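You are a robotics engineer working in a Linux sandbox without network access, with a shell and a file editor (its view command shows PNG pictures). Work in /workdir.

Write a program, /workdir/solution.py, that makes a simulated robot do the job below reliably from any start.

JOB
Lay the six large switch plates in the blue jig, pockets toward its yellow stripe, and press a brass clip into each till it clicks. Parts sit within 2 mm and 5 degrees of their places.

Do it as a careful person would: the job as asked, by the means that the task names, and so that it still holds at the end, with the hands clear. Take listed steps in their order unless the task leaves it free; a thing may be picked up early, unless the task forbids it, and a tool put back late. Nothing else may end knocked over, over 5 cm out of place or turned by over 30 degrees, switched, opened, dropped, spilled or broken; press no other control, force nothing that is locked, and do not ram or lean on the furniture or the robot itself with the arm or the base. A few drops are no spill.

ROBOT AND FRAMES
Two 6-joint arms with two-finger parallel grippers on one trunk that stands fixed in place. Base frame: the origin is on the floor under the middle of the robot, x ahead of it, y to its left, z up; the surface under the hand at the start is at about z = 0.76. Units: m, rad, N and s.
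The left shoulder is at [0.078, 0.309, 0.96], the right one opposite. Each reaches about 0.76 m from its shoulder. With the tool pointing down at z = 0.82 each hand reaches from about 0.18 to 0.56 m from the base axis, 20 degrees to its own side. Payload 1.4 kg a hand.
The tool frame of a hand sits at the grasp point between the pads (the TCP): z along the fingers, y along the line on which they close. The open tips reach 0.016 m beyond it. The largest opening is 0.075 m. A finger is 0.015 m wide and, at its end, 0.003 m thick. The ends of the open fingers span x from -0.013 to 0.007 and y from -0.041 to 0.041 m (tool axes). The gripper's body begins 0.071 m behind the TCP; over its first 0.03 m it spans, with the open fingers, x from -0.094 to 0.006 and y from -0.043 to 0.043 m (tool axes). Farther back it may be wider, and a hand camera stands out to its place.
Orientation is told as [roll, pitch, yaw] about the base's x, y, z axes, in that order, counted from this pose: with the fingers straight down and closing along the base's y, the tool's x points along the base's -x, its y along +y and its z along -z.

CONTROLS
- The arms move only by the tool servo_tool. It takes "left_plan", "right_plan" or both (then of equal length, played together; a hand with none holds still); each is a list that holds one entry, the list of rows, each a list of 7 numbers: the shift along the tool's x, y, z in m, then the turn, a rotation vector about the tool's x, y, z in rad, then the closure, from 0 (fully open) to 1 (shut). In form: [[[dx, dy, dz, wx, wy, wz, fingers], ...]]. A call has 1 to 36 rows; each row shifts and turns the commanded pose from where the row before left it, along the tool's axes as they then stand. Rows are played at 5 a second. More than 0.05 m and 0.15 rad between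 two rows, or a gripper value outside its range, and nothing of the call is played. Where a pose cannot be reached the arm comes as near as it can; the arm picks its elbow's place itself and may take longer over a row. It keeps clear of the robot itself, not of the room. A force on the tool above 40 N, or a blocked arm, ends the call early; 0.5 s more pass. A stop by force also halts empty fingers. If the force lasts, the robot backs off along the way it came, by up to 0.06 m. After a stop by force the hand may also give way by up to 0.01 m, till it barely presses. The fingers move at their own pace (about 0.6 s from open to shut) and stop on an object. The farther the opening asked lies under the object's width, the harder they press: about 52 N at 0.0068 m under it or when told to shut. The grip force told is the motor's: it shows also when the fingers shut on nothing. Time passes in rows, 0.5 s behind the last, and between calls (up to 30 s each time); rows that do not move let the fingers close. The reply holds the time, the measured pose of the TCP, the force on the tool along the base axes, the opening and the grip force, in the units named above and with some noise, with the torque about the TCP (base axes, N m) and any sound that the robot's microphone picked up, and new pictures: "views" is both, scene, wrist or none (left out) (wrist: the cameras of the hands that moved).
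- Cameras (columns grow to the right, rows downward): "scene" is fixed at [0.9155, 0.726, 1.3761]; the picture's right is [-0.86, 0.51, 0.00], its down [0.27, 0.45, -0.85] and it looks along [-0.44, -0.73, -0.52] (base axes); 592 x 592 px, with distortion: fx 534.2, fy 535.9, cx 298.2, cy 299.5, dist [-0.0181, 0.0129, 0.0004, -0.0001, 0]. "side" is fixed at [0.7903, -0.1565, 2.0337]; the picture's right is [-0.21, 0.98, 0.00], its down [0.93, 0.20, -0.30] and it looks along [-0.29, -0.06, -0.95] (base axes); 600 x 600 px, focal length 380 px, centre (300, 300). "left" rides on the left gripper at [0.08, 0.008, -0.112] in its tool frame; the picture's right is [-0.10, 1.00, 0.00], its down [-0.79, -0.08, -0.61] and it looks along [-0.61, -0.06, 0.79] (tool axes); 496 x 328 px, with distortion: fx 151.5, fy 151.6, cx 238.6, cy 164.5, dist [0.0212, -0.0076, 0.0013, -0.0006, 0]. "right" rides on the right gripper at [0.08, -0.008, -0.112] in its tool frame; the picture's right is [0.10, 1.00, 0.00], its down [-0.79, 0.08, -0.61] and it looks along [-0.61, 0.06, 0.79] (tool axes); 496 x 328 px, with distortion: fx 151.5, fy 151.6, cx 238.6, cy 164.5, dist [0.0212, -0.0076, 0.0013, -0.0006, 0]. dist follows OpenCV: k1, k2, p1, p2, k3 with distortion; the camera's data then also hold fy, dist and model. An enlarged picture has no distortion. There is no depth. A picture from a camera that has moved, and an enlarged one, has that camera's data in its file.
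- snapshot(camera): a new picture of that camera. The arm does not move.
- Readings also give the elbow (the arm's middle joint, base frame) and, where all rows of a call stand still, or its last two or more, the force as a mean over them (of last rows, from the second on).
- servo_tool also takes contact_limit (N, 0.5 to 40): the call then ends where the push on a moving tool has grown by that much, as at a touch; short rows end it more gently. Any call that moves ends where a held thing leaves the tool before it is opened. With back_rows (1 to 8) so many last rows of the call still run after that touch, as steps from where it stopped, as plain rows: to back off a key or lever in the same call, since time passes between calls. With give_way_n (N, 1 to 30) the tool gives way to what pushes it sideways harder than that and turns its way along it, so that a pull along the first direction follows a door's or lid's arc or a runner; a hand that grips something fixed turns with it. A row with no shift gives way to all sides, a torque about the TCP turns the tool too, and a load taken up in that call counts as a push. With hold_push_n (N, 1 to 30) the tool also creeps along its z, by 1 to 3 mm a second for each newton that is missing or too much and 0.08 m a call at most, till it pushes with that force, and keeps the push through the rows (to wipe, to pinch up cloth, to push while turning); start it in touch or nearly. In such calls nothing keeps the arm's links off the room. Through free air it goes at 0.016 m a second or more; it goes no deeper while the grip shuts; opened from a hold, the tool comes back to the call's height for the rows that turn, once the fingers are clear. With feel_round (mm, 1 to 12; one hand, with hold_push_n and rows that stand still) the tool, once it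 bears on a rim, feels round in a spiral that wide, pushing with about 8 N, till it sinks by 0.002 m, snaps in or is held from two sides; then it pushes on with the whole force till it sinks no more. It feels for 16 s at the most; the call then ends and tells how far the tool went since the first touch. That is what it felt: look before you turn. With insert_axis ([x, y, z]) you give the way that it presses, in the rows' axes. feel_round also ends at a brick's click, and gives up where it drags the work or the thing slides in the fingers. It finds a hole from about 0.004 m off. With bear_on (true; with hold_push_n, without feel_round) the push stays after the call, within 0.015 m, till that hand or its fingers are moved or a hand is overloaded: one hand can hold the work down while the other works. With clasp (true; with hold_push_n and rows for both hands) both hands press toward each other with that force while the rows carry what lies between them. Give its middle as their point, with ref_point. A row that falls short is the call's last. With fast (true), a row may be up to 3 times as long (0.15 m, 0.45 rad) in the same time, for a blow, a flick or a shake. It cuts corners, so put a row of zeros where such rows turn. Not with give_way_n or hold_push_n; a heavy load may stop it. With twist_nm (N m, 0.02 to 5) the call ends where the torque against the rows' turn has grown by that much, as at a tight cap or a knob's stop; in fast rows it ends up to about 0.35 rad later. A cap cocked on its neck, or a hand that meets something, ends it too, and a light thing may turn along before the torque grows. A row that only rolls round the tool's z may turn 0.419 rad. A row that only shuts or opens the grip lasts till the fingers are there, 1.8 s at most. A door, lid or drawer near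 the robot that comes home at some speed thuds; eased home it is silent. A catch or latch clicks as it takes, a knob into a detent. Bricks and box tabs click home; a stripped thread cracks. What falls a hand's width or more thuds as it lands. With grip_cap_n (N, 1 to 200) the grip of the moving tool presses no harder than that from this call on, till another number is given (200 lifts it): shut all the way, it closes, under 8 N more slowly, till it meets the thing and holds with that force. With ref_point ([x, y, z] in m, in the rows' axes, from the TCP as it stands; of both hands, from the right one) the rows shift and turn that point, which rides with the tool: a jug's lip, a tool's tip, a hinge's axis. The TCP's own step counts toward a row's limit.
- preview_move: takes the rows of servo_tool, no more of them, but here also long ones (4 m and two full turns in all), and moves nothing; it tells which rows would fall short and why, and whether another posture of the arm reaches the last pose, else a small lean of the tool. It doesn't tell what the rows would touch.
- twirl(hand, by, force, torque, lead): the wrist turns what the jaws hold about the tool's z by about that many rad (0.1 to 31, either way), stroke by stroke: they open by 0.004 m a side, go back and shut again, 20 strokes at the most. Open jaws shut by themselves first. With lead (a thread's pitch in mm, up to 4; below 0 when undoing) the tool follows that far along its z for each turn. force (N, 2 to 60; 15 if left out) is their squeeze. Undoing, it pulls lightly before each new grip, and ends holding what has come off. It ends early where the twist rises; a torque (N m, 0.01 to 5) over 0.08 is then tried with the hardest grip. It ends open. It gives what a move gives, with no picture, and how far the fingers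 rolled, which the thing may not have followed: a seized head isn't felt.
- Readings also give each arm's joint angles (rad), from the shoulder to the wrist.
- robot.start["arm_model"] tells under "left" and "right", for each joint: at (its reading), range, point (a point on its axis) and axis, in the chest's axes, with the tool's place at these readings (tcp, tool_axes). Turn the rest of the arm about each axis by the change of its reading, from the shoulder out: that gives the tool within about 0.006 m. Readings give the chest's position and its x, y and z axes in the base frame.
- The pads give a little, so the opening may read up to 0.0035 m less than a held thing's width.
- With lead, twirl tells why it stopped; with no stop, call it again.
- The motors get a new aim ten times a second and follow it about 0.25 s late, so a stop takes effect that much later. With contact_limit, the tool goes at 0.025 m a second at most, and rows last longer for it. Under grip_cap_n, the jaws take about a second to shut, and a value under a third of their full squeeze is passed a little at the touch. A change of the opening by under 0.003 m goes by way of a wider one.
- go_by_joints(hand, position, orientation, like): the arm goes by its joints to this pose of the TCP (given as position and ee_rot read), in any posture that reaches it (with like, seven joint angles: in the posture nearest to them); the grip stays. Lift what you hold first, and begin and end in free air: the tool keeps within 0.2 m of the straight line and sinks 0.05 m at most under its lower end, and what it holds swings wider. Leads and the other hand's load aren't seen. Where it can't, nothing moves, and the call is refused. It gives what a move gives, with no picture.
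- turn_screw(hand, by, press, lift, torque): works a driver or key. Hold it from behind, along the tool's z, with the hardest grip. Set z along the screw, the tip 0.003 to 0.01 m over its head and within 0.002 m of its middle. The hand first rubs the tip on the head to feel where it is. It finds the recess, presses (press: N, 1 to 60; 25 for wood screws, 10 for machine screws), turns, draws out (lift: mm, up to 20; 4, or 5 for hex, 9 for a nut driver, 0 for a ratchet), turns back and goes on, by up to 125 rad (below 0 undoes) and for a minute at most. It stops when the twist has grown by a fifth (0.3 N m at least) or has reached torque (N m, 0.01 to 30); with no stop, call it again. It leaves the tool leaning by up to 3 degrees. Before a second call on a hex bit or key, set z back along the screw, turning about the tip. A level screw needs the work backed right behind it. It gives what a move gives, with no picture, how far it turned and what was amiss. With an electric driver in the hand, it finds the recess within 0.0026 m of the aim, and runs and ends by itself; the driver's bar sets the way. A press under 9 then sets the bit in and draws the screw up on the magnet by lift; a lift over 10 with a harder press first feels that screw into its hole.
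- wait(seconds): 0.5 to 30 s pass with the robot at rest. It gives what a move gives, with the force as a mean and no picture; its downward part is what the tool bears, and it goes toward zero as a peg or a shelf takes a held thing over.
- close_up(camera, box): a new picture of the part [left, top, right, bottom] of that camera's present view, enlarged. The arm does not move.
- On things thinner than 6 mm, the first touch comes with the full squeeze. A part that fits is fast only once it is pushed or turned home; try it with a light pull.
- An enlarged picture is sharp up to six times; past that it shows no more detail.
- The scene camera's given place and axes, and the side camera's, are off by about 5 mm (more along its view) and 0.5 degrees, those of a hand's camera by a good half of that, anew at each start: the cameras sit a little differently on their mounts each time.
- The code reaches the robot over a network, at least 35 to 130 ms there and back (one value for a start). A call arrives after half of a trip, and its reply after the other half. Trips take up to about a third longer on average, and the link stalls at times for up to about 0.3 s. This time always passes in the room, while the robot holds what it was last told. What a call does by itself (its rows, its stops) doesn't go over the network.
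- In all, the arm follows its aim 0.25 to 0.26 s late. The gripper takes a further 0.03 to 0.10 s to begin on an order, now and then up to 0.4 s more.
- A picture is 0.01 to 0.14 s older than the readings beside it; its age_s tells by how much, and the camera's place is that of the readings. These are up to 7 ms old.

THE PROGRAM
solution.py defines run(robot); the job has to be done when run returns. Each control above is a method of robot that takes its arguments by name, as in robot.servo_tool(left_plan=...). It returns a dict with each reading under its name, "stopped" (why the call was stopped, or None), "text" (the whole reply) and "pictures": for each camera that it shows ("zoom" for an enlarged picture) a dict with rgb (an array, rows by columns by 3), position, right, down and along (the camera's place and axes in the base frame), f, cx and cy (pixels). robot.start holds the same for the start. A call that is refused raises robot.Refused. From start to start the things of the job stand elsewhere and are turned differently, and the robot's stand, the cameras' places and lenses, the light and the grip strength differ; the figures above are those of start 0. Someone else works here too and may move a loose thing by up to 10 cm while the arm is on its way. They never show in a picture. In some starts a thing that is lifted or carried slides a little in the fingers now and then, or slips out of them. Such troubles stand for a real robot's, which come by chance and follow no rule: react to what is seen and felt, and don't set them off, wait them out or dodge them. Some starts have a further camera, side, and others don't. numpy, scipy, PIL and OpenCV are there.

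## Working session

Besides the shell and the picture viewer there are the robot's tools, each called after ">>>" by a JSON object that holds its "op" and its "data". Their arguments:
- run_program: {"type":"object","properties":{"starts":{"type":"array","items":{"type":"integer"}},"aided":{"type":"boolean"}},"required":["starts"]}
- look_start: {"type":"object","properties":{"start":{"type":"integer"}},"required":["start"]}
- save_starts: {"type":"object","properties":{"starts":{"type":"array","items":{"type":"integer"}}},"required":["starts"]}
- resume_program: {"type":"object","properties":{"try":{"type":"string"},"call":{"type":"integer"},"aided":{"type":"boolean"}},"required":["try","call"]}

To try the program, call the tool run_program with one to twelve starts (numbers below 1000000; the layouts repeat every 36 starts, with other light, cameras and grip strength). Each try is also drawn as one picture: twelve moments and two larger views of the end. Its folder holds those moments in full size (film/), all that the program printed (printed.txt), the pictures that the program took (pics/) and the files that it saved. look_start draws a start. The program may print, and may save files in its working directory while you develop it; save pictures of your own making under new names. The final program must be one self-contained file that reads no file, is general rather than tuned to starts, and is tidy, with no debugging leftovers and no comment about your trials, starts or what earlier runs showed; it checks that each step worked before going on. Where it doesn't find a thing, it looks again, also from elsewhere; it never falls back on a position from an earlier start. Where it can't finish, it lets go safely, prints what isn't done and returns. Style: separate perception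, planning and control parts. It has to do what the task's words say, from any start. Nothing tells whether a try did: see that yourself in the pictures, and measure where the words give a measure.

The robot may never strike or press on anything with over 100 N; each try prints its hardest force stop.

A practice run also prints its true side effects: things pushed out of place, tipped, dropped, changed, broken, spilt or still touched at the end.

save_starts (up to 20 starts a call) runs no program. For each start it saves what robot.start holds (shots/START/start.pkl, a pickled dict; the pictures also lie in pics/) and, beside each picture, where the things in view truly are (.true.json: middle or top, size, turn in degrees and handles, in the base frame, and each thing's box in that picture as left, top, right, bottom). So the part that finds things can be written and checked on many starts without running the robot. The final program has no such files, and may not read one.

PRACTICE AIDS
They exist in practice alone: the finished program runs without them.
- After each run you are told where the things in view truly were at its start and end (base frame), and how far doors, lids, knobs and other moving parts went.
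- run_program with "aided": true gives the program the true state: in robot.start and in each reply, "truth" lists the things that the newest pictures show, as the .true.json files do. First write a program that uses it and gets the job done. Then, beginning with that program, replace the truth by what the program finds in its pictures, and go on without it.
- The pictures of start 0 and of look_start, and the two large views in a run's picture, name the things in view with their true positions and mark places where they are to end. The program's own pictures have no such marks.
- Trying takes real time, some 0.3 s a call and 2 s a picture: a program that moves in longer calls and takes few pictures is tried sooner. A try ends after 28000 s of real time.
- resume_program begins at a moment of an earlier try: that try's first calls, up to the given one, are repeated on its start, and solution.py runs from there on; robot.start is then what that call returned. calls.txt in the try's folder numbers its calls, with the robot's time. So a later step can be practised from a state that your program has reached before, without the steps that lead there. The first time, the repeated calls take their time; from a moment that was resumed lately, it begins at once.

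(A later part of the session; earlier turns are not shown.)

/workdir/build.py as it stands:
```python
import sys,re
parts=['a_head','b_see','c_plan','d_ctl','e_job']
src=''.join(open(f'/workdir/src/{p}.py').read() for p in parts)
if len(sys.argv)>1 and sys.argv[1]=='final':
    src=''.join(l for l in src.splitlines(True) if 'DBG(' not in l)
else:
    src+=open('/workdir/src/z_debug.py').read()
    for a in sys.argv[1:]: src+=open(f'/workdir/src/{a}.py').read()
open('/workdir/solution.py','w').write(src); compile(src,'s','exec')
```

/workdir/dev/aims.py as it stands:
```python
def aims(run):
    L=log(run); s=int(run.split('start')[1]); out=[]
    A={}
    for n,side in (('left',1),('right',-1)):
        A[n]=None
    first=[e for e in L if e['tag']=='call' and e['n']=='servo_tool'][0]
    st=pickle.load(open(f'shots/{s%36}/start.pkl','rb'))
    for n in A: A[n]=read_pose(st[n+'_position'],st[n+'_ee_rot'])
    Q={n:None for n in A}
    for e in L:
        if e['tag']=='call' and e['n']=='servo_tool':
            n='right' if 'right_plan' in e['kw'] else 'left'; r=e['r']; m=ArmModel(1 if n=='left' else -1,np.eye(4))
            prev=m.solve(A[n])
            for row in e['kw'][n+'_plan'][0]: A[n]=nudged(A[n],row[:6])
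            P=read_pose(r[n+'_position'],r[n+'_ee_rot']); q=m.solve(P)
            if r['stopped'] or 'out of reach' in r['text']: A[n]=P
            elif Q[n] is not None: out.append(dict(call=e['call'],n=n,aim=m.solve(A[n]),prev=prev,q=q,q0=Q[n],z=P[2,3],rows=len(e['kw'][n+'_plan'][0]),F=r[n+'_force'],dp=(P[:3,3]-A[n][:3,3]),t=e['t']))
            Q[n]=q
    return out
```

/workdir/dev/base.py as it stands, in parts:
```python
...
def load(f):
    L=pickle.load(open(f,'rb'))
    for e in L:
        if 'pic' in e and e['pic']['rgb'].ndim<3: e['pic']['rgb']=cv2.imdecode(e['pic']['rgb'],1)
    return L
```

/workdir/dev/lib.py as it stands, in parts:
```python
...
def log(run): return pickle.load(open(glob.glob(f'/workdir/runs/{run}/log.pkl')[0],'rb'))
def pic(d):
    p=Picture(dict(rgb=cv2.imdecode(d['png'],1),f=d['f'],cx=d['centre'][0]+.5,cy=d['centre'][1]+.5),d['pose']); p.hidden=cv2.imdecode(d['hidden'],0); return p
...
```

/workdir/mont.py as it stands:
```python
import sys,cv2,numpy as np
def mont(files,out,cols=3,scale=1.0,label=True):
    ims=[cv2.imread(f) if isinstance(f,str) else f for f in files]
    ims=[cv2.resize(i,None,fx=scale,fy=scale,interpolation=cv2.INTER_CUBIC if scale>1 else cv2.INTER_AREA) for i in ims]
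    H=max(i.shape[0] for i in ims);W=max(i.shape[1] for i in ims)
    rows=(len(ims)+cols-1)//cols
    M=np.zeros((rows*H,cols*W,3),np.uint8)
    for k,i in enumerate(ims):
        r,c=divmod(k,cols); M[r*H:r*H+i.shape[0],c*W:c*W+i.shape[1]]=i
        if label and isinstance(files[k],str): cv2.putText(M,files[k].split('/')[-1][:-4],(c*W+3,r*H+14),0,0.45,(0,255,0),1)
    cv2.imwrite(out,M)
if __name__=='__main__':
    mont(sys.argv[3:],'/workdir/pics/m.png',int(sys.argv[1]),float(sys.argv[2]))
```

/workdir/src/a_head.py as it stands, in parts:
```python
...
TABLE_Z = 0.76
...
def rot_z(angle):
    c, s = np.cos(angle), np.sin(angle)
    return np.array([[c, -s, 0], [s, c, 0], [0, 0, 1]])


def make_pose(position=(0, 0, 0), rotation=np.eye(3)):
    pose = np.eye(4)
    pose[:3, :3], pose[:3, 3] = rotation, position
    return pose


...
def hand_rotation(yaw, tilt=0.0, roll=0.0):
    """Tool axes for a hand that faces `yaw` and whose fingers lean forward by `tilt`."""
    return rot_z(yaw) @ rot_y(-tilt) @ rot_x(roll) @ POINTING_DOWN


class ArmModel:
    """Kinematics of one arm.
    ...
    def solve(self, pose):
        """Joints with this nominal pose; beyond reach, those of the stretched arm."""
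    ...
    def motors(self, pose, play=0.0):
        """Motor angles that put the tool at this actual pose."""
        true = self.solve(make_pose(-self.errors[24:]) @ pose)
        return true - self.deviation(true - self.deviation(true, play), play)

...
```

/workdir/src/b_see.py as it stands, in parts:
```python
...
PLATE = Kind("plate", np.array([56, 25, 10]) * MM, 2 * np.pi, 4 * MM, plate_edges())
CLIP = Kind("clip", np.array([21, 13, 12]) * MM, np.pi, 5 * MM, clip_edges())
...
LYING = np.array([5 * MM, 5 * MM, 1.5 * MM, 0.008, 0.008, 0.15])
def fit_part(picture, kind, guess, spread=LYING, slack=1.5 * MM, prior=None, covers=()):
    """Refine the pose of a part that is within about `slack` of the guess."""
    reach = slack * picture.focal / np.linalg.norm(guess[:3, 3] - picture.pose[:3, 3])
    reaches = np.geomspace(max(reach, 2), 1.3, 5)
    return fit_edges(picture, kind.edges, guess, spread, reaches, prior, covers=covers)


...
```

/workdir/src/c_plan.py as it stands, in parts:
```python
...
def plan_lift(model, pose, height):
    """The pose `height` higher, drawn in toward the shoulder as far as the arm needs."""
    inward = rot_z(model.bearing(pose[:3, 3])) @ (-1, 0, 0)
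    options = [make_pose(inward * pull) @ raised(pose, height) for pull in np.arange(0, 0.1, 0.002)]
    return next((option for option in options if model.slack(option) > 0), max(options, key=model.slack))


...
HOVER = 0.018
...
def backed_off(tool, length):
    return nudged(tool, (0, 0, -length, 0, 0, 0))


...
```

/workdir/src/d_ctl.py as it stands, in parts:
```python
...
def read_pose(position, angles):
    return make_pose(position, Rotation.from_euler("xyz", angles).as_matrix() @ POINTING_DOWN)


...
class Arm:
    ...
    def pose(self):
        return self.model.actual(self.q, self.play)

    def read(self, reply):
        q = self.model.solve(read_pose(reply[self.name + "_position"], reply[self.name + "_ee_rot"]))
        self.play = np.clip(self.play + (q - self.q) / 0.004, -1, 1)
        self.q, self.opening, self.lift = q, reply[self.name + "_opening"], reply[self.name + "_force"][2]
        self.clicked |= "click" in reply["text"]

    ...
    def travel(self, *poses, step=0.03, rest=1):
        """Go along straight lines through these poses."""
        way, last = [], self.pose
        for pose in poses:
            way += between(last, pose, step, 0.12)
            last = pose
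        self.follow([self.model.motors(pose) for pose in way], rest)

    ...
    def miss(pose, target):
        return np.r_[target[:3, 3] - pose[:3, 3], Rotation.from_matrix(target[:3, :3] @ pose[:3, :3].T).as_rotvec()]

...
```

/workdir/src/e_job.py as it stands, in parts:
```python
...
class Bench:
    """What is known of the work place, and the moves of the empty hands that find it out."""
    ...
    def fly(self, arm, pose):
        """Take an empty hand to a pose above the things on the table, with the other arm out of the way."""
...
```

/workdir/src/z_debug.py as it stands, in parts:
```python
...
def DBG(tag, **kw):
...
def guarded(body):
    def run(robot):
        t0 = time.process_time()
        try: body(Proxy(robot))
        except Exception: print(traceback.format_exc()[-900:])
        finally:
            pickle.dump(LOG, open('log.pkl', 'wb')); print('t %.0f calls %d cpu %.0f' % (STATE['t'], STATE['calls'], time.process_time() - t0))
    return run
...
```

```bash
cd /workdir && python3 - <<'E'
exec(open('/workdir/dev/lib.py').read())
def f(v): return '['+' '.join('%4.0f'%(x*1e3) for x in v)+']'
k=0
for d in sorted(glob.glob('runs/015_start*')):
    L=log(d[5:]); last=0
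    for e in L:
        if e['tag']=='settle' and e['q2']>-0.53 and k<70:
            if e['call']!=last+1: print()
            last=e['call']; k+=1
            print(d[-2:],e['call'],'v',e['variant'],'%.2f'%e['q2'],'want',f(e['change'][:4]),'a0',f(e['a0'][:4]),'a1',f(e['a1'][:4]),'moved',f(e['moved'][:4]),'lag',f((e['a1']-e['moved'])[:4]))
E
```

```text
t0 11 v 2 -0.21 want [   0    0  -10   -3] a0 [  -2   10    7  -19] a1 [   0    0  -16   -9] moved [   2   -1   -8   -9] lag [  -2    1   -8   -0]

t0 24 v 0 -0.48 want [   3    0   -8    0] a0 [   3    6   17  -21] a1 [   8    0  -17    0] moved [   2   -1  -16    1] lag [   5    1   -0   -1]
t0 25 v 0 -0.47 want [   0    0    9   -2] a0 [   5    1   -0   -1] a1 [   0    0   18  -10] moved [  -1   -0   13   -4] lag [   1    0    6   -6]

t0 32 v 2 -0.47 want [  -2    0   -6   -5] a0 [  -3   12    8  -19] a1 [  -6    0  -13  -11] moved [  -3   -0  -16   -9] lag [  -2    0    3   -1]
t0 33 v 2 -0.46 want [   0    0    9    4] a0 [  -2    0    3   -1] a1 [   0    0   15   10] moved [   1    1    4   12] lag [  -1   -1   12   -2]
t0 34 v 2 -0.46 want [   0    0    4   -5] a0 [  -1   -1   12   -2] a1 [   0    0   10  -10] moved [   1   -0    2   -4] lag [  -1    0    8   -7]

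t0 38 v 0 -0.48 want [   0    0   -3    0] a0 [   3    4   24  -23] a1 [   0    0  -12    0] moved [  -2   -3  -12   -2] lag [   2    3   -1    2]
t0 39 v 0 -0.47 want [   1    0   12    0] a0 [   2    3   -1    2] a1 [   6    0   21    0] moved [   3    1   14    3] lag [   3   -1    7   -3]

t0 43 v 1 -0.44 want [   3    0    0   -4] a0 [   1   10   17  -19] a1 [   4   10   17  -22] moved [   1    2   22  -21] lag [   3    8   -5   -1]
t0 44 v 1 -0.48 want [   3    0  -26   21] a0 [   3    8   -5   -1] a1 [   7    8  -42   32] moved [   2   -1  -39   22] lag [   5    9   -2   10]
t0 45 v 1 -0.47 want [   0    0   14    0] a0 [   5    9   -2   10] a1 [   5    9   25   10] moved [  -1    3   11    7] lag [   6    6   14    2]

t1 11 v 2 -0.19 want [   5    0    0   -6] a0 [   6   20    1   -8] a1 [   8    0    0  -12] moved [   2   -0    1   -8] lag [   6    0   -1   -4]

t1 18 v 1 -0.21 want [   4    0  -14    5] a0 [   5   15   -6   -3] a1 [   9   15  -33   17] moved [   3    2  -20   10] lag [   5   14  -13    7]

t1 31 v 2 -0.45 want [   0    0    5    3] a0 [   1   17   -9   -3] a1 [   0    0   12    8] moved [  -0   -1    5    5] lag [   0    1    7    3]

t1 35 v 0 -0.44 want [   0    0    6   -4] a0 [  -0   17   -8   -9] a1 [   0    0   15  -12] moved [  -1   -3   15  -12] lag [   1    3   -0   -0]
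t1 36 v 0 -0.44 want [   0    0   -4    4] a0 [   1    3   -0   -0] a1 [   0    0  -13   12] moved [  -1   -0   -0    2] lag [   1    0  -13   10]
t1 37 v 0 -0.44 want [   0    0   -3    0] a0 [   1    0  -13   10] a1 [   0    0  -14    0] moved [  -0    1   -7    0] lag [   0   -1   -7   -0]

t1 44 v 2 -0.46 want [   7    0   -9    0] a0 [   8   12    5  -14] a1 [  10    0  -15    0] moved [   1   -2   -7   -5] lag [   9    2   -8    5]
t1 45 v 2 -0.45 want [   6    0    0    3] a0 [   9    2   -8    5] a1 [  10    0    0    9] moved [  -1    0    8   -1] lag [  11   -0   -8   10]
t1 46 v 2 -0.45 want [   6    0   -7    4] a0 [  11   -0   -8   10] a1 [  11    0  -14    9] moved [   1    1   -5    6] lag [  10   -1   -8    3]
t1 47 v 2 -0.46 want [   5    0   -4    0] a0 [  10   -1   -8    3] a1 [  10    0  -10    0] moved [   2   -1   -2   -6] lag [   9    1   -8    6]

11 5 v 0 -0.20 want [   4    0  -11    6] a0 [   4   11    4   -9] a1 [   8    0  -20   14] moved [   4   -1   -5    4] lag [   5    1  -15   10]
11 6 v 0 -0.21 want [   0    0   -4    0] a0 [   5    1  -15   10] a1 [   0    0  -13    0] moved [  -0    1  -10   -2] lag [   0   -1   -3    2]
11 7 v 0 -0.20 want [   0    0    4    4] a0 [   0   -1   -3    2] a1 [   0    0   13   12] moved [  -1   -1   12    3] lag [   1    1    1   10]
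11 8 v 0 -0.22 want [   0    0   -6    0] a0 [   1    1    1   10] a1 [   0    0  -15    0] moved [   0    2  -14    7] lag [  -0   -2   -1   -7]
11 9 v 0 -0.21 want [   0    0    5   -3] a0 [  -0   -2   -1   -7] a1 [   0    0   14  -11] moved [  -2    0   10   -7] lag [   2   -0    3   -3]

11 13 v 1 -0.21 want [   4    0   -3   -6] a0 [   4   13    9  -17] a1 [   9   13   -9  -22] moved [   4    6  -11   -9] lag [   5    7    2  -14]
11 14 v 1 -0.21 want [   0    0   -4   13] a0 [   5    7    2  -14] a1 [   5    7   -2   13] moved [   1   -1    2    9] lag [   3    8   -3    4]
11 15 v 1 -0.21 want [   0    0   -4    4] a0 [   3    8   -3    4] a1 [   3    8   -7    8] moved [  -0    1   -3    2] lag [   4    7   -5    6]
11 16 v 1 -0.22 want [   0    0   -4    4] a0 [   4    7   -5    6] a1 [   4    7   -8    9] moved [   1    1   -4    4] lag [   3    6   -4    6]

11 26 v 1 -0.20 want [   0    0    6   -8] a0 [   0   16    7  -15] a1 [   0   16   13  -22] moved [   2    3    7  -12] lag [  -1   14    7  -10]
11 27 v 1 -0.20 want [  -2    0   -6    8] a0 [  -1   14    7  -10] a1 [  -5   14  -13   12] moved [  -1    0   -1    1] lag [  -4   13  -12   11]
11 28 v 1 -0.20 want [   0    0   -6    8] a0 [  -4   13  -12   11] a1 [  -4   13  -19   21] moved [  -2    0   -3   10] lag [  -2   13  -17   11]
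11 29 v 1 -0.22 want [   0    0   -3    0] a0 [  -2   13  -17   11] a1 [  -2   13  -20   11] moved [  -0    1  -11    5] lag [  -2   12   -9    6]
11 30 v 1 -0.21 want [   0    0    6   -4] a0 [  -2   12   -9    6] a1 [  -2   12   11  -12] moved [  -0   -0    5   -3] lag [  -2   13    7   -9]

11 37 v 0 -0.44 want [  -7    0    0   -5] a0 [  -6   18    5   -9] a1 [ -11    0    0  -13] moved [  -5    1    9  -13] lag [  -6   -1   -9    0]
11 38 v 0 -0.45 want [   0    0   -9   10] a0 [  -6   -1   -9    0] a1 [   0    0  -18   18] moved [   3    1   -8   12] lag [  -3   -1  -10    5]

11 42 v 1 -0.47 want [   0    0   -5    6] a0 [  -2    8   17  -12] a1 [  -2    8   -2    8] moved [   0    2   -4    4] lag [  -2    6    1    5]
11 43 v 1 -0.46 want [   0    0   -5    6] a0 [  -2    6    1    5] a1 [  -2    6   -3   10] moved [  -0   -1    1   -0] lag [  -2    7   -4   10]
11 44 v 1 -0.46 want [   0    0   -5    6] a0 [  -2    7   -4   10] a1 [  -2    7   -9   17] moved [  -1   -1    2    0] lag [  -1    8  -10   17]
11 45 v 1 -0.47 want [   0    0   -5    4] a0 [  -1    8  -10   17] a1 [  -1    8  -15   22] moved [  -0    2   -4   13] lag [  -1    7  -10   10]
11 46 v 1 -0.48 want [   0    0   -3   -6] a0 [  -1    7  -10   10] a1 [  -1    7  -13  -11] moved [   0    1  -15   -4] lag [  -1    6    2   -6]

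11 50 v 2 -0.46 want [  -4    0   -8    4] a0 [  -3   10    9  -12] a1 [  -7    0  -15    9] moved [  -1   -1   -6    7] lag [  -6    1   -8    2]

11 57 v 1 -0.45 want [  -6    0    0    2] a0 [  -6   21  -21   -0] a1 [ -11   21  -21   16] moved [  -4    9  -13    6] lag [  -8   13   -8   10]

11 61 v 2 -0.45 want [  -2    0   -5    4] a0 [  -5   19   -3    0] a1 [  -6    0  -11    9] moved [  -1   -0   -2    3] lag [  -5    0  -10    6]

t2 5 v 0 -0.22 want [  -5    0   -3   -4] a0 [  -6   11   -5  -20] a1 [ -10    0  -12  -12] moved [  -5   -1   -8   -7] lag [  -5    1   -4   -5]
t2 6 v 0 -0.21 want [   0    0    6    2] a0 [  -5    1   -4   -5] a1 [   0    0   15   10] moved [   1    0   13    0] lag [  -1   -0    2   10]
t2 7 v 0 -0.21 want [   0    0   -7    2] a0 [  -1   -0    2   10] a1 [   0    0  -16   12] moved [   1    0   -6    9] lag [  -1   -0  -10    3]

t2 14 v 2 -0.20 want [  -5    0    0   -3] a0 [  -6   18    1   -5] a1 [  -8    0    0   -8] moved [  -3   -1   -1   -5] lag [  -5    1    1   -3]

t2 21 v 1 -0.20 want [  -3    0    0   -9] a0 [  -5   20  -20  -10] a1 [  -9   20  -20  -18] moved [  -2    4   -7  -14] lag [  -7   16  -13   -4]
t2 22 v 1 -0.20 want [   0    0    0   10] a0 [  -7   16  -13   -4] a1 [  -7   16  -13   20] moved [  -3    0    0    8] lag [  -4   16  -13   12]

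t2 26 v 2 -0.17 want [  -2    0    2  -10] a0 [  -3   25   -7   -3] a1 [  -5    0    8  -16] moved [  -1    1   15  -14] lag [  -4   -1   -7   -2]
t2 27 v 2 -0.17 want [  -1    0  -14    5] a0 [  -4   -1   -7   -2] a1 [  -5    0  -21   10] moved [  -0   -1    0    0] lag [  -5    1  -21   10]
t2 28 v 2 -0.17 want [   0    0  -14    4] a0 [  -5    1  -21   10] a1 [   0    0  -22   11] moved [   1   -0   -2   -0] lag [  -1    0  -20   11]
t2 29 v 2 -0.18 want [   0    0  -12    3] a0 [  -1    0  -20   11] a1 [   0    0  -20   12] moved [   0    1   -3    3] lag [  -0   -1  -17   10]
t2 30 v 2 -0.17 want [  -1    0  -11    3] a0 [  -0   -1  -17   10] a1 [  -6    0  -19   11] moved [  -2   -1    1   -1] lag [  -4    1  -19   12]

t2 34 v 0 -0.43 want [   0    0  -10   -6] a0 [   1   22  -13   -4] a1 [   0    0  -19  -14] moved [   2   -1   -4  -12] lag [  -2    1  -15   -2]
t2 35 v 0 -0.43 want [   0    0   -5    5] a0 [  -2    1  -15   -2] a1 [   0    0  -14   13] moved [   0    1   -3    7] lag [  -0   -1  -12    6]
t2 36 v 0 -0.43 want [   0    0   -4    0] a0 [  -0   -1  -12    6] a1 [   0    0  -13    0] moved [   0   -1    2   -2] lag [  -0    1  -16    2]
t2 37 v 0 -0.43 want [   0    0   -5    0] a0 [  -0    1  -16    2] a1 [   0    0  -14    0] moved [   0    0    1   -8] lag [  -0   -0  -15    8]
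t2 38 v 0 -0.43 want [   0    0   -6    8] a0 [  -0   -0  -15    8] a1 [   0    0  -17   16] moved [  -1   -0    1    7] lag [   1    0  -18    9]

t2 45 v 2 -0.42 want [   0    0   11  -20] a0 [  -1   28  -27   -4] a1 [   0    0   17  -25] moved [   0   -1   16  -15] lag [  -0    1    1  -10]
t2 46 v 2 -0.41 want [   2    0    0  -13] a0 [  -0    1    1  -10] a1 [   5    0    0  -18] moved [   4   -0    4   -7] lag [   1    0   -4  -11]
t2 47 v 2 -0.41 want [   0    0   -6    0] a0 [   1    0   -4  -11] a1 [   0    0  -12    0] moved [  -1   -0   -0    0] lag [   1    0  -12   -0]
t2 48 v 2 -0.42 want [   0    0   -6    0] a0 [   1    0  -12   -0] a1 [   0    0  -14    0] moved [  -0    0   -1    0] lag [   0   -0  -13   -0]
t2 49 v 2 -0.42 want [   0    0   -5    0] a0 [   0   -0  -13   -0] a1 [   0    0  -13    0] moved [   0    0    0    0] lag [   0    0  -13    0]

t2 53 v 0 -0.42 want [   0    0    3  -12] a0 [   1   25  -26   -4] a1 [   0    0   12  -20] moved [  -1    0   11   -9] lag [   1   -0    1  -11]
t2 54 v 0 -0.43 want [   0    0   -8   -3] a0 [   1   -0    1  -11] a1 [   0    0  -17  -11] moved [  -1    1   -3   -4] lag [   1   -1  -14   -7]
t2 55 v 0 -0.43 want [   0    0   -8    3] a0 [   1   -1  -14   -7] a1 [   0    0  -17   11] moved [   1   -1   -1    0] lag [  -1    1  -16   10]
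t2 56 v 0 -0.43 want [   0    0   -6    0] a0 [  -1    1  -16   10] a1 [   0    0  -17    0] moved [   0   -2   -0   -2] lag [  -0    2  -16    2]
```

```bash
cd /workdir && python3 - <<'E'
exec(open('/workdir/dev/lib.py').read()); exec(open('/workdir/dev/aims.py').read())
O=[]
for d in sorted(glob.glob('runs/015_start*')): O+=[x for x in aims(d[5:]) if x['n']=='right']
a2=np.array([x['aim'][2] for x in O]); D=np.array([x['aim']-x['q'] for x in O])*1e3; P=np.array([x['dp'] for x in O])*1e3; pit=np.array([x['q'][1:4].sum() for x in O])
for lo in np.arange(-1.24,0,0.04):
    s=(a2>=lo)&(a2<lo+.04)
    if s.sum(): print('%.2f'%lo,s.sum(),'elbow lag pct',np.percentile(D[s,2],[0,10,50,90,100]).round(),'sh',np.percentile(D[s,1],[0,10,50,90,100]).round(),'dz',np.percentile(P[s,2],[0,50,100]).round())
st=pickle.load(open('shots/0/start.pkl','rb'))
for j in st['arm_model']['right']['joints'] if 'joints' in st['arm_model']['right'] else [st['arm_model']['right']]: print(j)
E
```

```text
-1.24 4 elbow lag pct [-9.  1. 37. 71. 81.] sh [-42. -34.  -9.   6.  10.] dz [-2.  4.  7.]
-1.20 17 elbow lag pct [-122.  -76.   -0.   69.   86.] sh [-37. -26.  -1.  20.  38.] dz [-29.  -1.  10.]
-1.16 51 elbow lag pct [-104.  -75.   17.   52.  102.] sh [-54. -29.  -6.  25.  43.] dz [-31.  -1.  13.]
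-1.12 126 elbow lag pct [-102.  -56.  -21.   39.   82.] sh [-42. -16.   5.  32.  59.] dz [-15.   1.  23.]
-1.08 49 elbow lag pct [-69. -46. -12.  48.  69.] sh [-36. -28.  -0.  12.  35.] dz [-41.  -5.  12.]
-1.04 68 elbow lag pct [-50. -37.  -1.  34.  57.] sh [-49. -21.  -4.  12.  28.] dz [-19.  -4.  12.]
-1.00 128 elbow lag pct [-69. -32.  -7.  26.  67.] sh [-44. -16.   7.  28.  49.] dz [-17.   4.  13.]
-0.96 107 elbow lag pct [-48. -26.  -7.  19.  43.] sh [-38. -17.  -2.  10.  35.] dz [-18.  -4.  10.]
-0.92 63 elbow lag pct [-60. -42. -12.  25.  52.] sh [-44. -25.  -1.   9.  30.] dz [-17.  -7.  11.]
-0.88 45 elbow lag pct [-56. -24.  -3.  27.  50.] sh [-36. -28. -11.  15.  34.] dz [-15.  -7.   7.]
-0.84 25 elbow lag pct [-28. -24.  -5.  14.  27.] sh [-31. -22.  -8.  28.  34.] dz [-13.  -7.  14.]
-0.80 134 elbow lag pct [-44. -27.  -4.  16.  37.] sh [-27.  -4.   4.  20.  36.] dz [-9.  2. 14.]
-0.76 122 elbow lag pct [-39. -22.   3.  18.  27.] sh [-32. -18.  -0.  16.  37.] dz [-13.   0.  11.]
-0.72 31 elbow lag pct [-36. -31. -13.   3.  21.] sh [-28. -24.  -9.  12.  28.] dz [-14.  -8.   6.]
-0.68 11 elbow lag pct [-24. -23.  -4.   7.   8.] sh [-31. -29. -19. -12.  16.] dz [-14. -13.   4.]
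-0.64 146 elbow lag pct [-38. -19.  -1.  13.  29.] sh [-25.  -1.   3.  18.  30.] dz [-5.  3. 12.]
-0.60 98 elbow lag pct [-31. -19.   1.  14.  25.] sh [-31. -15.   3.  22.  31.] dz [-12.   4.  12.]
-0.56 24 elbow lag pct [-35. -25.  -8.   5.  14.] sh [-28. -25. -18.  14.  21.] dz [-13. -10.   5.]
-0.52 19 elbow lag pct [-43. -26.  -5.  15.  21.] sh [-26. -20.   3.  15.  27.] dz [-15.   1.   9.]
-0.48 168 elbow lag pct [-27. -16.  -2.  14.  26.] sh [-3. -0.  9. 21. 30.] dz [-6.  4. 13.]
-0.44 30 elbow lag pct [-22. -15.   1.  10.  15.] sh [-3. -0.  3. 21. 27.] dz [-4.  2. 14.]
-0.32 26 elbow lag pct [-28. -24. -12.  -1.   2.] sh [-24. -22. -17. -10.  -7.] dz [-12. -10.  -7.]
-0.28 14 elbow lag pct [-18. -15.  -5.   6.   8.] sh [-25. -25. -21. -17.  -9.] dz [-13. -11.  -9.]
-0.24 84 elbow lag pct [-20. -16.  -2.  11.  19.] sh [-2. -0. 12. 20. 26.] dz [-4.  4. 10.]
-0.20 66 elbow lag pct [-21.  -6.   5.  14.  21.] sh [-2.  1. 14. 18. 25.] dz [-5.  8. 10.]
{'at': [0.28117, 0.22864, 0.0, 1.58092, 1.31598, 1.5598, 0.28117], 'range': [[-2.58309, 3.01942], [-1.53589, 2.05949], [0.0, 0.0], [0.03491, 3.05433], [-1.53589, 1.53589], [0.03491, 3.10669], [-2.05949, 2.05949]], 'point': [[0.06, -0.3, -0.0409], [0.0792, -0.2944, 0.0], [0.0792, -0.2944, 0.0], [0.1367, -0.2778, 0.2571], [0.379, -0.2078, 0.2575], [0.4181, -0.1966, 0.1841], [0.3806, -0.207, 0.1482]], 'axis': [[0.0, 0.0, 1.0], [-0.2774, 0.9607, 0.0], [0.0, 0.0, 0.0], [-0.2774, 0.9607, 0.0], [-0.2774, 0.9607, 0.0], [-0.9606, -0.2774, -0.0161], [0.0124, 0.015, -0.9998]], 'slides': [False, False, False, False, False, False, False], 'tcp': [0.3382, -0.205, 0.0167], 'tool_axes': [[-0.9999, 0.0001, -0.0124], [-0.0001, 0.9999, 0.015], [0.0124, 0.015, -0.9998]]}
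```

```bash
cd /workdir && python3 - <<'E'
exec(open('/workdir/dev/lib.py').read())
m=ArmModel(-1,np.eye(4)); X=[]
for d in sorted(glob.glob('runs/015_start*')):
    for e in log(d[5:]):
        if e['tag']=='call' and 'right_plan' in e['kw']:
            r=e['r']; q=m.solve(read_pose(r['right_position'],r['right_ee_rot'])); X.append(np.r_[q,r['right_joint angles']])
X=np.array(X)
for lo in np.arange(-1.2,0,0.1):
    s=(X[:,2]>=lo)&(X[:,2]<lo+.1)
    if s.sum()>2:
        d=np.c_[X[s,6]-X[s,0],X[s,7]-X[s,1],X[s,9]-X[s,2],X[s,10]-X[s,3]]
        print('%.1f'%lo,s.sum(),(d.mean(0)*1e3).round(1),(d.std(0)*1e3).round(1))
print(X[::200].round(3))
E
```

```text
-1.2 92 [  -0.1    0.2 1570.6 1570.9] [0.7 4.1 8.1 4.9]
-1.1 202 [   0.     0.1 1570.5 1571. ] [0.6 2.6 5.2 3.4]
-1.0 258 [   0.     0.1 1570.9 1570.7] [0.7 1.9 3.8 2.5]
-0.9 120 [   0.1    0.2 1570.5 1570.8] [0.6 1.5 3.1 2.2]
-0.8 259 [  -0.1   -0.1 1570.9 1570.7] [0.6 1.4 2.5 1.7]
-0.7 183 [   0.    -0.  1570.8 1570.7] [0.7 1.  1.8 1.4]
-0.6 122 [  -0.     0.  1570.6 1571. ] [0.7 1.1 2.1 1.6]
-0.5 214 [  -0.    -0.1 1570.9 1570.7] [0.6 1.  1.7 1.4]
-0.3 147 [  -0.1    0.  1570.9 1570.7] [0.7 1.  1.3 1.3]
-0.2 49 [  -0.1    0.3 1570.6 1571.1] [0.6 0.9 1.  1. ]
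[[-0.182  0.709 -0.292 -0.49  -0.015 -0.162 -0.182  0.709  0.     1.278  1.08   1.587  0.161]
 [-0.251  0.698 -0.282 -0.642  0.018  0.085 -0.251  0.698  0.     1.29   0.927  1.552 -0.086]
 [-0.25   1.294 -1.168 -0.724  0.059  0.096 -0.25   1.293  0.     0.405  0.845  1.511 -0.096]
 [-0.128  1.246 -1.06  -0.766 -0.184 -0.279 -0.127  1.246  0.     0.511  0.803  1.756  0.281]
 [-0.008  1.157 -0.946 -0.731  0.183  0.314 -0.009  1.157  0.     0.625  0.841  1.388 -0.314]
 [ 0.328  1.191 -0.966 -0.792  0.063  0.106  0.328  1.192  0.     0.604  0.782  1.51  -0.105]
 [-0.191  1.188 -0.988 -0.583 -0.149 -0.358 -0.19   1.187  0.     0.585  0.986  1.721  0.356]
 [-0.003  1.14  -1.064 -0.463 -0.291 -0.637 -0.003  1.14   0.     0.506  1.108  1.861  0.635]
 [ 0.034  1.188 -0.999 -0.585 -0.218 -0.493  0.033  1.192  0.     0.565  0.99   1.787  0.492]]
```

```bash
cd /workdir && cat > src/x4.py <<'E'
def shifted(pose, trim):
    return make_pose(pose[:3,3]+trim[:3], Rotation.from_rotvec(trim[3:]).as_matrix() @ pose[:3,:3])
def body(robot):
    b = Bench(robot); arm = b.arms[1]; m = arm.model; rng = np.random.default_rng(int(abs(arm.q).sum()*1e4))
    for q2 in (-0.3, -0.55, -0.75, -0.95):
        for k in range(8):
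            br = rng.uniform(-0.3, 0.6); yaw = br + rng.uniform(-0.7, 0.7); tilt=rng.uniform(0,0.4) if q2>-0.8 else rng.uniform(0.4,0.8)
            for rad in np.arange(0.3,0.8,0.001):
                T=make_pose(m.base * (1, 1, 0) + rot_z(br) @ (rad, 0, 0.84), hand_rotation(yaw, tilt))
                if m.motors(T)[2]<q2: break
            v=k%4
            H=backed_off(T,HOVER)
            if v>=2: H=make_pose(rot_z(br)@(-0.012,0,0.016))@T
            b.fly(arm, plan_lift(m, H, 0.025))
            trim=np.zeros(6); hist=[]
            for it in range(4):
                arm.travel(shifted(H,trim), step=0.012, rest=0)
                arm.travel(shifted(T,trim), step=(0.005,0.012)[v%2])
                e=arm.miss(arm.pose,T); hist.append(e); trim[:3]+=e[:3]*0.8
            DBG('res',q2=q2,variant=v,hist=np.array(hist),tilt=tilt)
run = guarded(body)
E
python3 build.py x4
```

```text
(no output)
```

>>> {"op": "run_program", "data": {"starts": [0,2,7,8]}}

```text
start 0: the program ran to its end; ended at 405 s after 289 calls; force stops 0; side effects: none; picture: runs/016_start0/film.png
truly, at the start (base frame, m): large switch plate middle [0.63, -0.176, 0.765], turned -3.0 degrees; large switch plate middle [0.437, -0.311, 0.765], turned 5.0 degrees; large switch plate middle [0.511, -0.189, 0.765], turned -87.0 degrees; large switch plate middle [0.585, -0.394, 0.765], turned 96.0 degrees; large switch plate middle [0.559, -0.107, 0.765], turned 76.0 degrees; large switch plate middle [0.443, -0.455, 0.765], turned -105.0 degrees; brass contact clip middle [0.491, 0.225, 0.766], turned 48.0 degrees; brass contact clip middle [0.495, 0.111, 0.766], turned 72.0 degrees; brass contact clip middle [0.543, 0.326, 0.766], turned -159.0 degrees; brass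 contact clip middle [0.442, 0.099, 0.766], turned -62.0 degrees; brass contact clip middle [0.637, 0.171, 0.766], turned 134.0 degrees; brass contact clip middle [0.606, 0.032, 0.766], turned 159.0 degrees; contact clip middle [0.51, -0.008, 0.765], turned 129.0 degrees; contact clip middle [0.527, -0.01, 0.765], turned 106.0 degrees; contact clip middle [0.516, 0.004, 0.765], turned 108.0 degrees; contact clip middle [0.536, -0.002, 0.765], turned 109.0 degrees
truly, at the end (base frame, m): large switch plate middle [0.63, -0.176, 0.765], turned -3.0 degrees; large switch plate middle [0.437, -0.311, 0.765], turned 5.0 degrees; large switch plate middle [0.511, -0.189, 0.765], turned -87.0 degrees; large switch plate middle [0.585, -0.394, 0.765], turned 96.0 degrees; large switch plate middle [0.559, -0.107, 0.765], turned 76.0 degrees; large switch plate middle [0.443, -0.455, 0.765], turned -105.0 degrees; brass contact clip middle [0.491, 0.225, 0.766], turned 48.0 degrees; brass contact clip middle [0.495, 0.111, 0.766], turned 72.0 degrees; brass contact clip middle [0.543, 0.326, 0.766], turned -159.0 degrees; brass contact clip middle [0.442, 0.099, 0.766], turned -62.0 degrees; brass contact clip middle [0.637, 0.171, 0.766], turned 134.0 degrees; brass contact clip middle [0.606, 0.032, 0.766], turned 159.0 degrees; fitted contact clip middle [0.657, -0.229, 0.763], turned 84.0 degrees; fitted contact clip middle [0.674, -0.232, 0.763], turned 85.0 degrees; fitted contact clip middle [0.64, -0.227, 0.763], turned 85.0 degrees; assembled switch plate middle [0.656, -0.235, 0.762], turned 84.0 degrees
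t 405 calls 289 cpu 3

start 2: the program ran to its end; ended at 400 s after 289 calls; force stops 0; side effects: none; picture: runs/016_start2/film.png
truly, at the start (base frame, m): large switch plate middle [0.554, -0.145, 0.765], turned -128.0 degrees; large switch plate middle [0.481, -0.341, 0.765], turned 20.0 degrees; large switch plate middle [0.576, -0.392, 0.765], turned -147.0 degrees; large switch plate middle [0.634, -0.205, 0.765], turned -123.0 degrees; large switch plate middle [0.524, -0.479, 0.765], turned -125.0 degrees; large switch plate middle [0.531, -0.236, 0.765], turned 52.0 degrees; brass contact clip middle [0.51, -0.08, 0.766], turned -23.0 degrees; brass contact clip middle [0.553, 0.333, 0.766], turned -25.0 degrees; brass contact clip middle [0.54, 0.17, 0.766], turned 167.0 degrees; brass contact clip middle [0.504, -0.026, 0.766], turned 87.0 degrees; brass contact clip middle [0.664, 0.167, 0.766], turned -122.0 degrees; brass contact clip middle [0.714, 0.104, 0.766], turned -10.0 degrees; contact clip middle [0.56, -0.058, 0.765], turned 129.0 degrees; contact clip middle [0.566, -0.046, 0.765], turned 108.0 degrees; contact clip middle [0.577, -0.06, 0.765], turned 106.0 degrees; contact clip middle [0.563, -0.03, 0.765], turned -134.0 degrees
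truly, at the end (base frame, m): large switch plate middle [0.554, -0.145, 0.765], turned -128.0 degrees; large switch plate middle [0.481, -0.341, 0.765], turned 20.0 degrees; large switch plate middle [0.576, -0.392, 0.765], turned -147.0 degrees; large switch plate middle [0.634, -0.205, 0.765], turned -123.0 degrees; large switch plate middle [0.524, -0.479, 0.765], turned -125.0 degrees; large switch plate middle [0.531, -0.236, 0.765], turned 52.0 degrees; brass contact clip middle [0.51, -0.08, 0.766], turned -23.0 degrees; brass contact clip middle [0.553, 0.333, 0.766], turned -25.0 degrees; brass contact clip middle [0.54, 0.17, 0.766], turned 167.0 degrees; brass contact clip middle [0.504, -0.026, 0.766], turned 87.0 degrees; brass contact clip middle [0.664, 0.167, 0.766], turned -122.0 degrees; brass contact clip middle [0.714, 0.104, 0.766], turned -10.0 degrees; moulded switch plate middle [0.703, -0.157, 0.762], turned -63.0 degrees; fitted contact clip middle [0.69, -0.277, 0.763], turned 85.0 degrees; assembled switch plate middle [0.689, -0.283, 0.762], turned 85.0 degrees; moulded switch plate middle [0.734, -0.154, 0.762], turned 28.0 degrees
t 400 calls 289 cpu 3

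start 7: the program ran to its end; ended at 412 s after 289 calls; force stops 0; side effects: none; picture: runs/016_start7/film.png
truly, at the start (base frame, m): large switch plate middle [0.617, -0.157, 0.765], turned -72.0 degrees; large switch plate middle [0.491, -0.298, 0.765], turned 17.0 degrees; large switch plate middle [0.61, -0.52, 0.765], turned -119.0 degrees; large switch plate middle [0.54, -0.141, 0.765], turned -161.0 degrees; large switch plate middle [0.62, -0.388, 0.765], turned -125.0 degrees; large switch plate middle [0.492, -0.41, 0.765], turned 161.0 degrees; brass contact clip middle [0.573, 0.308, 0.766], turned 95.0 degrees; brass contact clip middle [0.368, 0.17, 0.766], turned 115.0 degrees; brass contact clip middle [0.491, 0.16, 0.766], turned 146.0 degrees; brass contact clip middle [0.541, 0.111, 0.766], turned 125.0 degrees; brass contact clip middle [0.62, 0.23, 0.766], turned 84.0 degrees; brass contact clip middle [0.559, 0.243, 0.766], turned 146.0 degrees
truly, at the end (base frame, m): large switch plate middle [0.617, -0.157, 0.765], turned -72.0 degrees; large switch plate middle [0.491, -0.298, 0.765], turned 17.0 degrees; large switch plate middle [0.61, -0.52, 0.765], turned -119.0 degrees; large switch plate middle [0.54, -0.141, 0.765], turned -161.0 degrees; large switch plate middle [0.62, -0.388, 0.765], turned -125.0 degrees; large switch plate middle [0.492, -0.41, 0.765], turned 161.0 degrees; brass contact clip middle [0.573, 0.308, 0.766], turned 95.0 degrees; brass contact clip middle [0.368, 0.17, 0.766], turned 115.0 degrees; brass contact clip middle [0.491, 0.16, 0.766], turned 146.0 degrees; brass contact clip middle [0.541, 0.111, 0.766], turned 125.0 degrees; brass contact clip middle [0.62,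 0.23, 0.766], turned 84.0 degrees; brass contact clip middle [0.559, 0.243, 0.766], turned 146.0 degrees; moulded switch plate middle [0.703, -0.106, 0.762], turned -63.0 degrees; moulded switch plate middle [0.712, -0.055, 0.767], turned -90.0 degrees; moulded switch plate middle [0.711, -0.049, 0.762], turned 41.0 degrees; moulded switch plate middle [0.727, -0.056, 0.772], turned 46.0 degrees
t 412 calls 289 cpu 3

start 8: the program ran to its end; ended at 395 s after 289 calls; force stops 0; side effects: none; picture: runs/016_start8/film.png
truly, at the start (base frame, m): large switch plate middle [0.556, -0.312, 0.765], turned -59.0 degrees; large switch plate middle [0.432, -0.168, 0.765], turned -15.0 degrees; large switch plate middle [0.539, -0.427, 0.765], turned -110.0 degrees; large switch plate middle [0.483, -0.027, 0.765], turned -10.0 degrees; large switch plate middle [0.565, -0.196, 0.765], turned 135.0 degrees; large switch plate middle [0.558, -0.095, 0.765], turned -90.0 degrees; brass contact clip middle [0.569, -0.016, 0.766], turned 81.0 degrees; brass contact clip middle [0.369, 0.221, 0.766], turned -139.0 degrees; brass contact clip middle [0.545, 0.18, 0.766], turned 177.0 degrees; brass contact clip middle [0.615, 0.045, 0.766], turned 118.0 degrees; brass contact clip middle [0.466, 0.226, 0.766], turned 56.0 degrees; brass contact clip middle [0.606, 0.15, 0.766], turned 86.0 degrees; contact clip middle [0.51, 0.042, 0.765], turned 129.0 degrees; contact clip middle [0.527, 0.04, 0.765], turned 106.0 degrees; contact clip middle [0.516, 0.054, 0.765], turned 108.0 degrees; contact clip middle [0.513, 0.07, 0.765], turned -134.0 degrees
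truly, at the end (base frame, m): large switch plate middle [0.556, -0.312, 0.765], turned -59.0 degrees; large switch plate middle [0.432, -0.168, 0.765], turned -15.0 degrees; large switch plate middle [0.539, -0.427, 0.765], turned -110.0 degrees; large switch plate middle [0.483, -0.027, 0.765], turned -10.0 degrees; large switch plate middle [0.565, -0.196, 0.765], turned 135.0 degrees; large switch plate middle [0.558, -0.095, 0.765], turned -90.0 degrees; brass contact clip middle [0.569, -0.016, 0.766], turned 81.0 degrees; brass contact clip middle [0.369, 0.221, 0.766], turned -139.0 degrees; brass contact clip middle [0.545, 0.18, 0.766], turned 177.0 degrees; brass contact clip middle [0.615, 0.045, 0.766], turned 118.0 degrees; brass contact clip middle [0.466, 0.226, 0.766], turned 56.0 degrees; brass contact clip middle [0.606, 0.15, 0.766], turned 86.0 degrees; assembled switch plate middle [0.658, -0.262, 0.762], turned 84.0 degrees; assembled switch plate middle [0.675, -0.264, 0.762], turned 84.0 degrees; assembled switch plate middle [0.641, -0.26, 0.762], turned 85.0 degrees; fitted contact clip middle [0.659, -0.256, 0.763], turned 84.0 degrees
truly, parts that move: probe arm turns from -48 (shut) to 0 (open) degrees: -48 at the start, -48 to -48 on the way, -48 at the end; tester switch slides from 0 (shut) to 14 (open) mm: 0 at the start, 0 to 0 on the way, 0 at the end
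t 395 calls 289 cpu 3
```

```bash
cd /workdir; cat > /tmp/a17.py <<'E'
exec(open('/workdir/dev/lib.py').read())
R=[]
for d in sorted(glob.glob('runs/%s_start*'%sys.argv[1])):
    L=log(d[5:]); R+=[e for e in L if e['tag']=='res']
for q2 in sorted({r['q2'] for r in R},reverse=True):
    for v in sorted({r['variant'] for r in R}):
        H=np.array([x['hist'] for x in R if x['q2']==q2 and x['variant']==v])*1e3
        print(q2,v,len(H),'z rms',np.sqrt((H[:,:,2]**2).mean(0)).round(1),'mean0 %.1f'%H[:,0,2].mean(),'xy rms',np.sqrt((H[:,:,:2]**2).mean((0,2))).round(1),'best',np.abs(H[:,:,2]).min(1).max().round(1),'low',H[:,:,2].max().round(1))
E
python3 /tmp/a17.py 016
```

```text
-0.3 0 8 z rms [1.7 1.5 1.1 2.1] mean0 1.4 xy rms [2.  0.9 1.  1.5] best 0.5 low 3.4
-0.3 1 8 z rms [1.3 2.1 2.4 1.9] mean0 0.5 xy rms [1.7 1.3 1.  0.9] best 1.0 low 3.8
-0.3 2 8 z rms [0.4 0.6 0.5 0.5] mean0 0.0 xy rms [0.9 0.9 0.8 1.2] best 0.3 low 0.9
-0.3 3 8 z rms [0.9 1.1 0.8 0.5] mean0 0.2 xy rms [1.3 1.1 0.8 1.1] best 0.9 low 1.9
-0.55 0 8 z rms [1.2 2.8 2.4 1.3] mean0 -0.2 xy rms [1.2 1.1 1.3 0.9] best 1.1 low 5.0
-0.55 1 8 z rms [1.5 1.1 1.3 2.8] mean0 -0.6 xy rms [1.6 1.  1.  1.7] best 1.0 low 2.5
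-0.55 2 8 z rms [0.9 0.7 0.5 0.8] mean0 -0.4 xy rms [1.5 1.2 1.  0.9] best 0.8 low 1.3
-0.55 3 8 z rms [1.1 0.8 0.9 1. ] mean0 -0.6 xy rms [2.  1.6 1.2 1.2] best 0.6 low 1.2
-0.75 0 8 z rms [2.5 2.  2.3 1. ] mean0 -0.4 xy rms [2.2 0.9 1.  0.8] best 1.1 low 4.9
-0.75 1 8 z rms [2.7 2.2 2.8 3.9] mean0 -0.5 xy rms [1.7 1.3 1.3 1.6] best 4.1 low 5.6
-0.75 2 8 z rms [1.5 0.5 0.4 0.5] mean0 -0.8 xy rms [2.1 0.7 0.8 1.1] best 0.3 low 1.1
-0.75 3 8 z rms [1.5 1.1 1.1 1.2] mean0 -0.5 xy rms [1.6 1.6 1.2 1.2] best 0.3 low 2.5
-0.95 0 8 z rms [1.8 2.8 1.  1.5] mean0 -0.8 xy rms [1.7 1.5 1.  1.3] best 0.9 low 3.5
-0.95 1 8 z rms [4.2 2.4 2.5 6.1] mean0 1.2 xy rms [2.4 1.4 1.1 2.3] best 3.0 low 10.6
-0.95 2 8 z rms [2.3 2.5 1.1 1.4] mean0 1.1 xy rms [1.7 0.7 0.4 0.5] best 1.1 low 4.3
-0.95 3 8 z rms [1.5 2.4 3.3 2.2] mean0 0.5 xy rms [1.9 0.9 0.8 0.8] best 1.3 low 5.6
```

```bash
cd /workdir && python3 - <<'E'
exec(open('/workdir/dev/lib.py').read())
R=[]
for d in sorted(glob.glob('runs/016_start*')): R+=[e for e in log(d[5:]) if e['tag']=='res']
K={'plate':PLATE,'clip':CLIP}
W=LYING*(1,1,10,1,1,1)
for run in ('012_start14','012_start25','012_start30','013_start14','013_start25'):
    out={}
    for e in log(run):
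        if e['tag']=='hover' and e['fit']['score']>0.7:
            p=pic(e['picture']); k=K[e['kind']]; f=fit_part(p,k,e['fit']['pose'],W); f=fit_part(p,k,f.pose,W)
            out.setdefault(('hov',k.name),[]).append((f.pose[2,3]-TABLE_Z)*1e3)
        if e['tag']=='examine' and np.linalg.norm(e['picture']['pose'][:3,3]-e['point'])<0.25:
            p=pic(e['picture'])
            for x in e['fits']:
                k=K[x['kind']]; f=fit_part(p,k,x['pose'],W); f=fit_part(p,k,f.pose,W)
                out.setdefault(('ex',k.name),[]).append((f.pose[2,3]-TABLE_Z)*1e3)
    print(run,{k:'%d %.1f±%.1f'%(len(v),np.median(v),np.std(v)) for k,v in sorted(out.items())})
E
```

```text
012_start14 {}
012_start25 {('hov', 'clip'): '1 -4.4±0.0', ('hov', 'plate'): '1 -1.7±0.0'}
012_start30 {}
013_start14 {('ex', 'clip'): '9 -3.7±1.5', ('ex', 'plate'): '13 -3.8±0.7', ('hov', 'clip'): '8 -4.1±0.7', ('hov', 'plate'): '13 -2.6±0.9'}
013_start25 {('ex', 'clip'): '9 -4.1±1.8', ('ex', 'plate'): '11 -5.1±1.0', ('hov', 'clip'): '6 -4.0±2.1', ('hov', 'plate'): '9 -2.9±1.4'}
```

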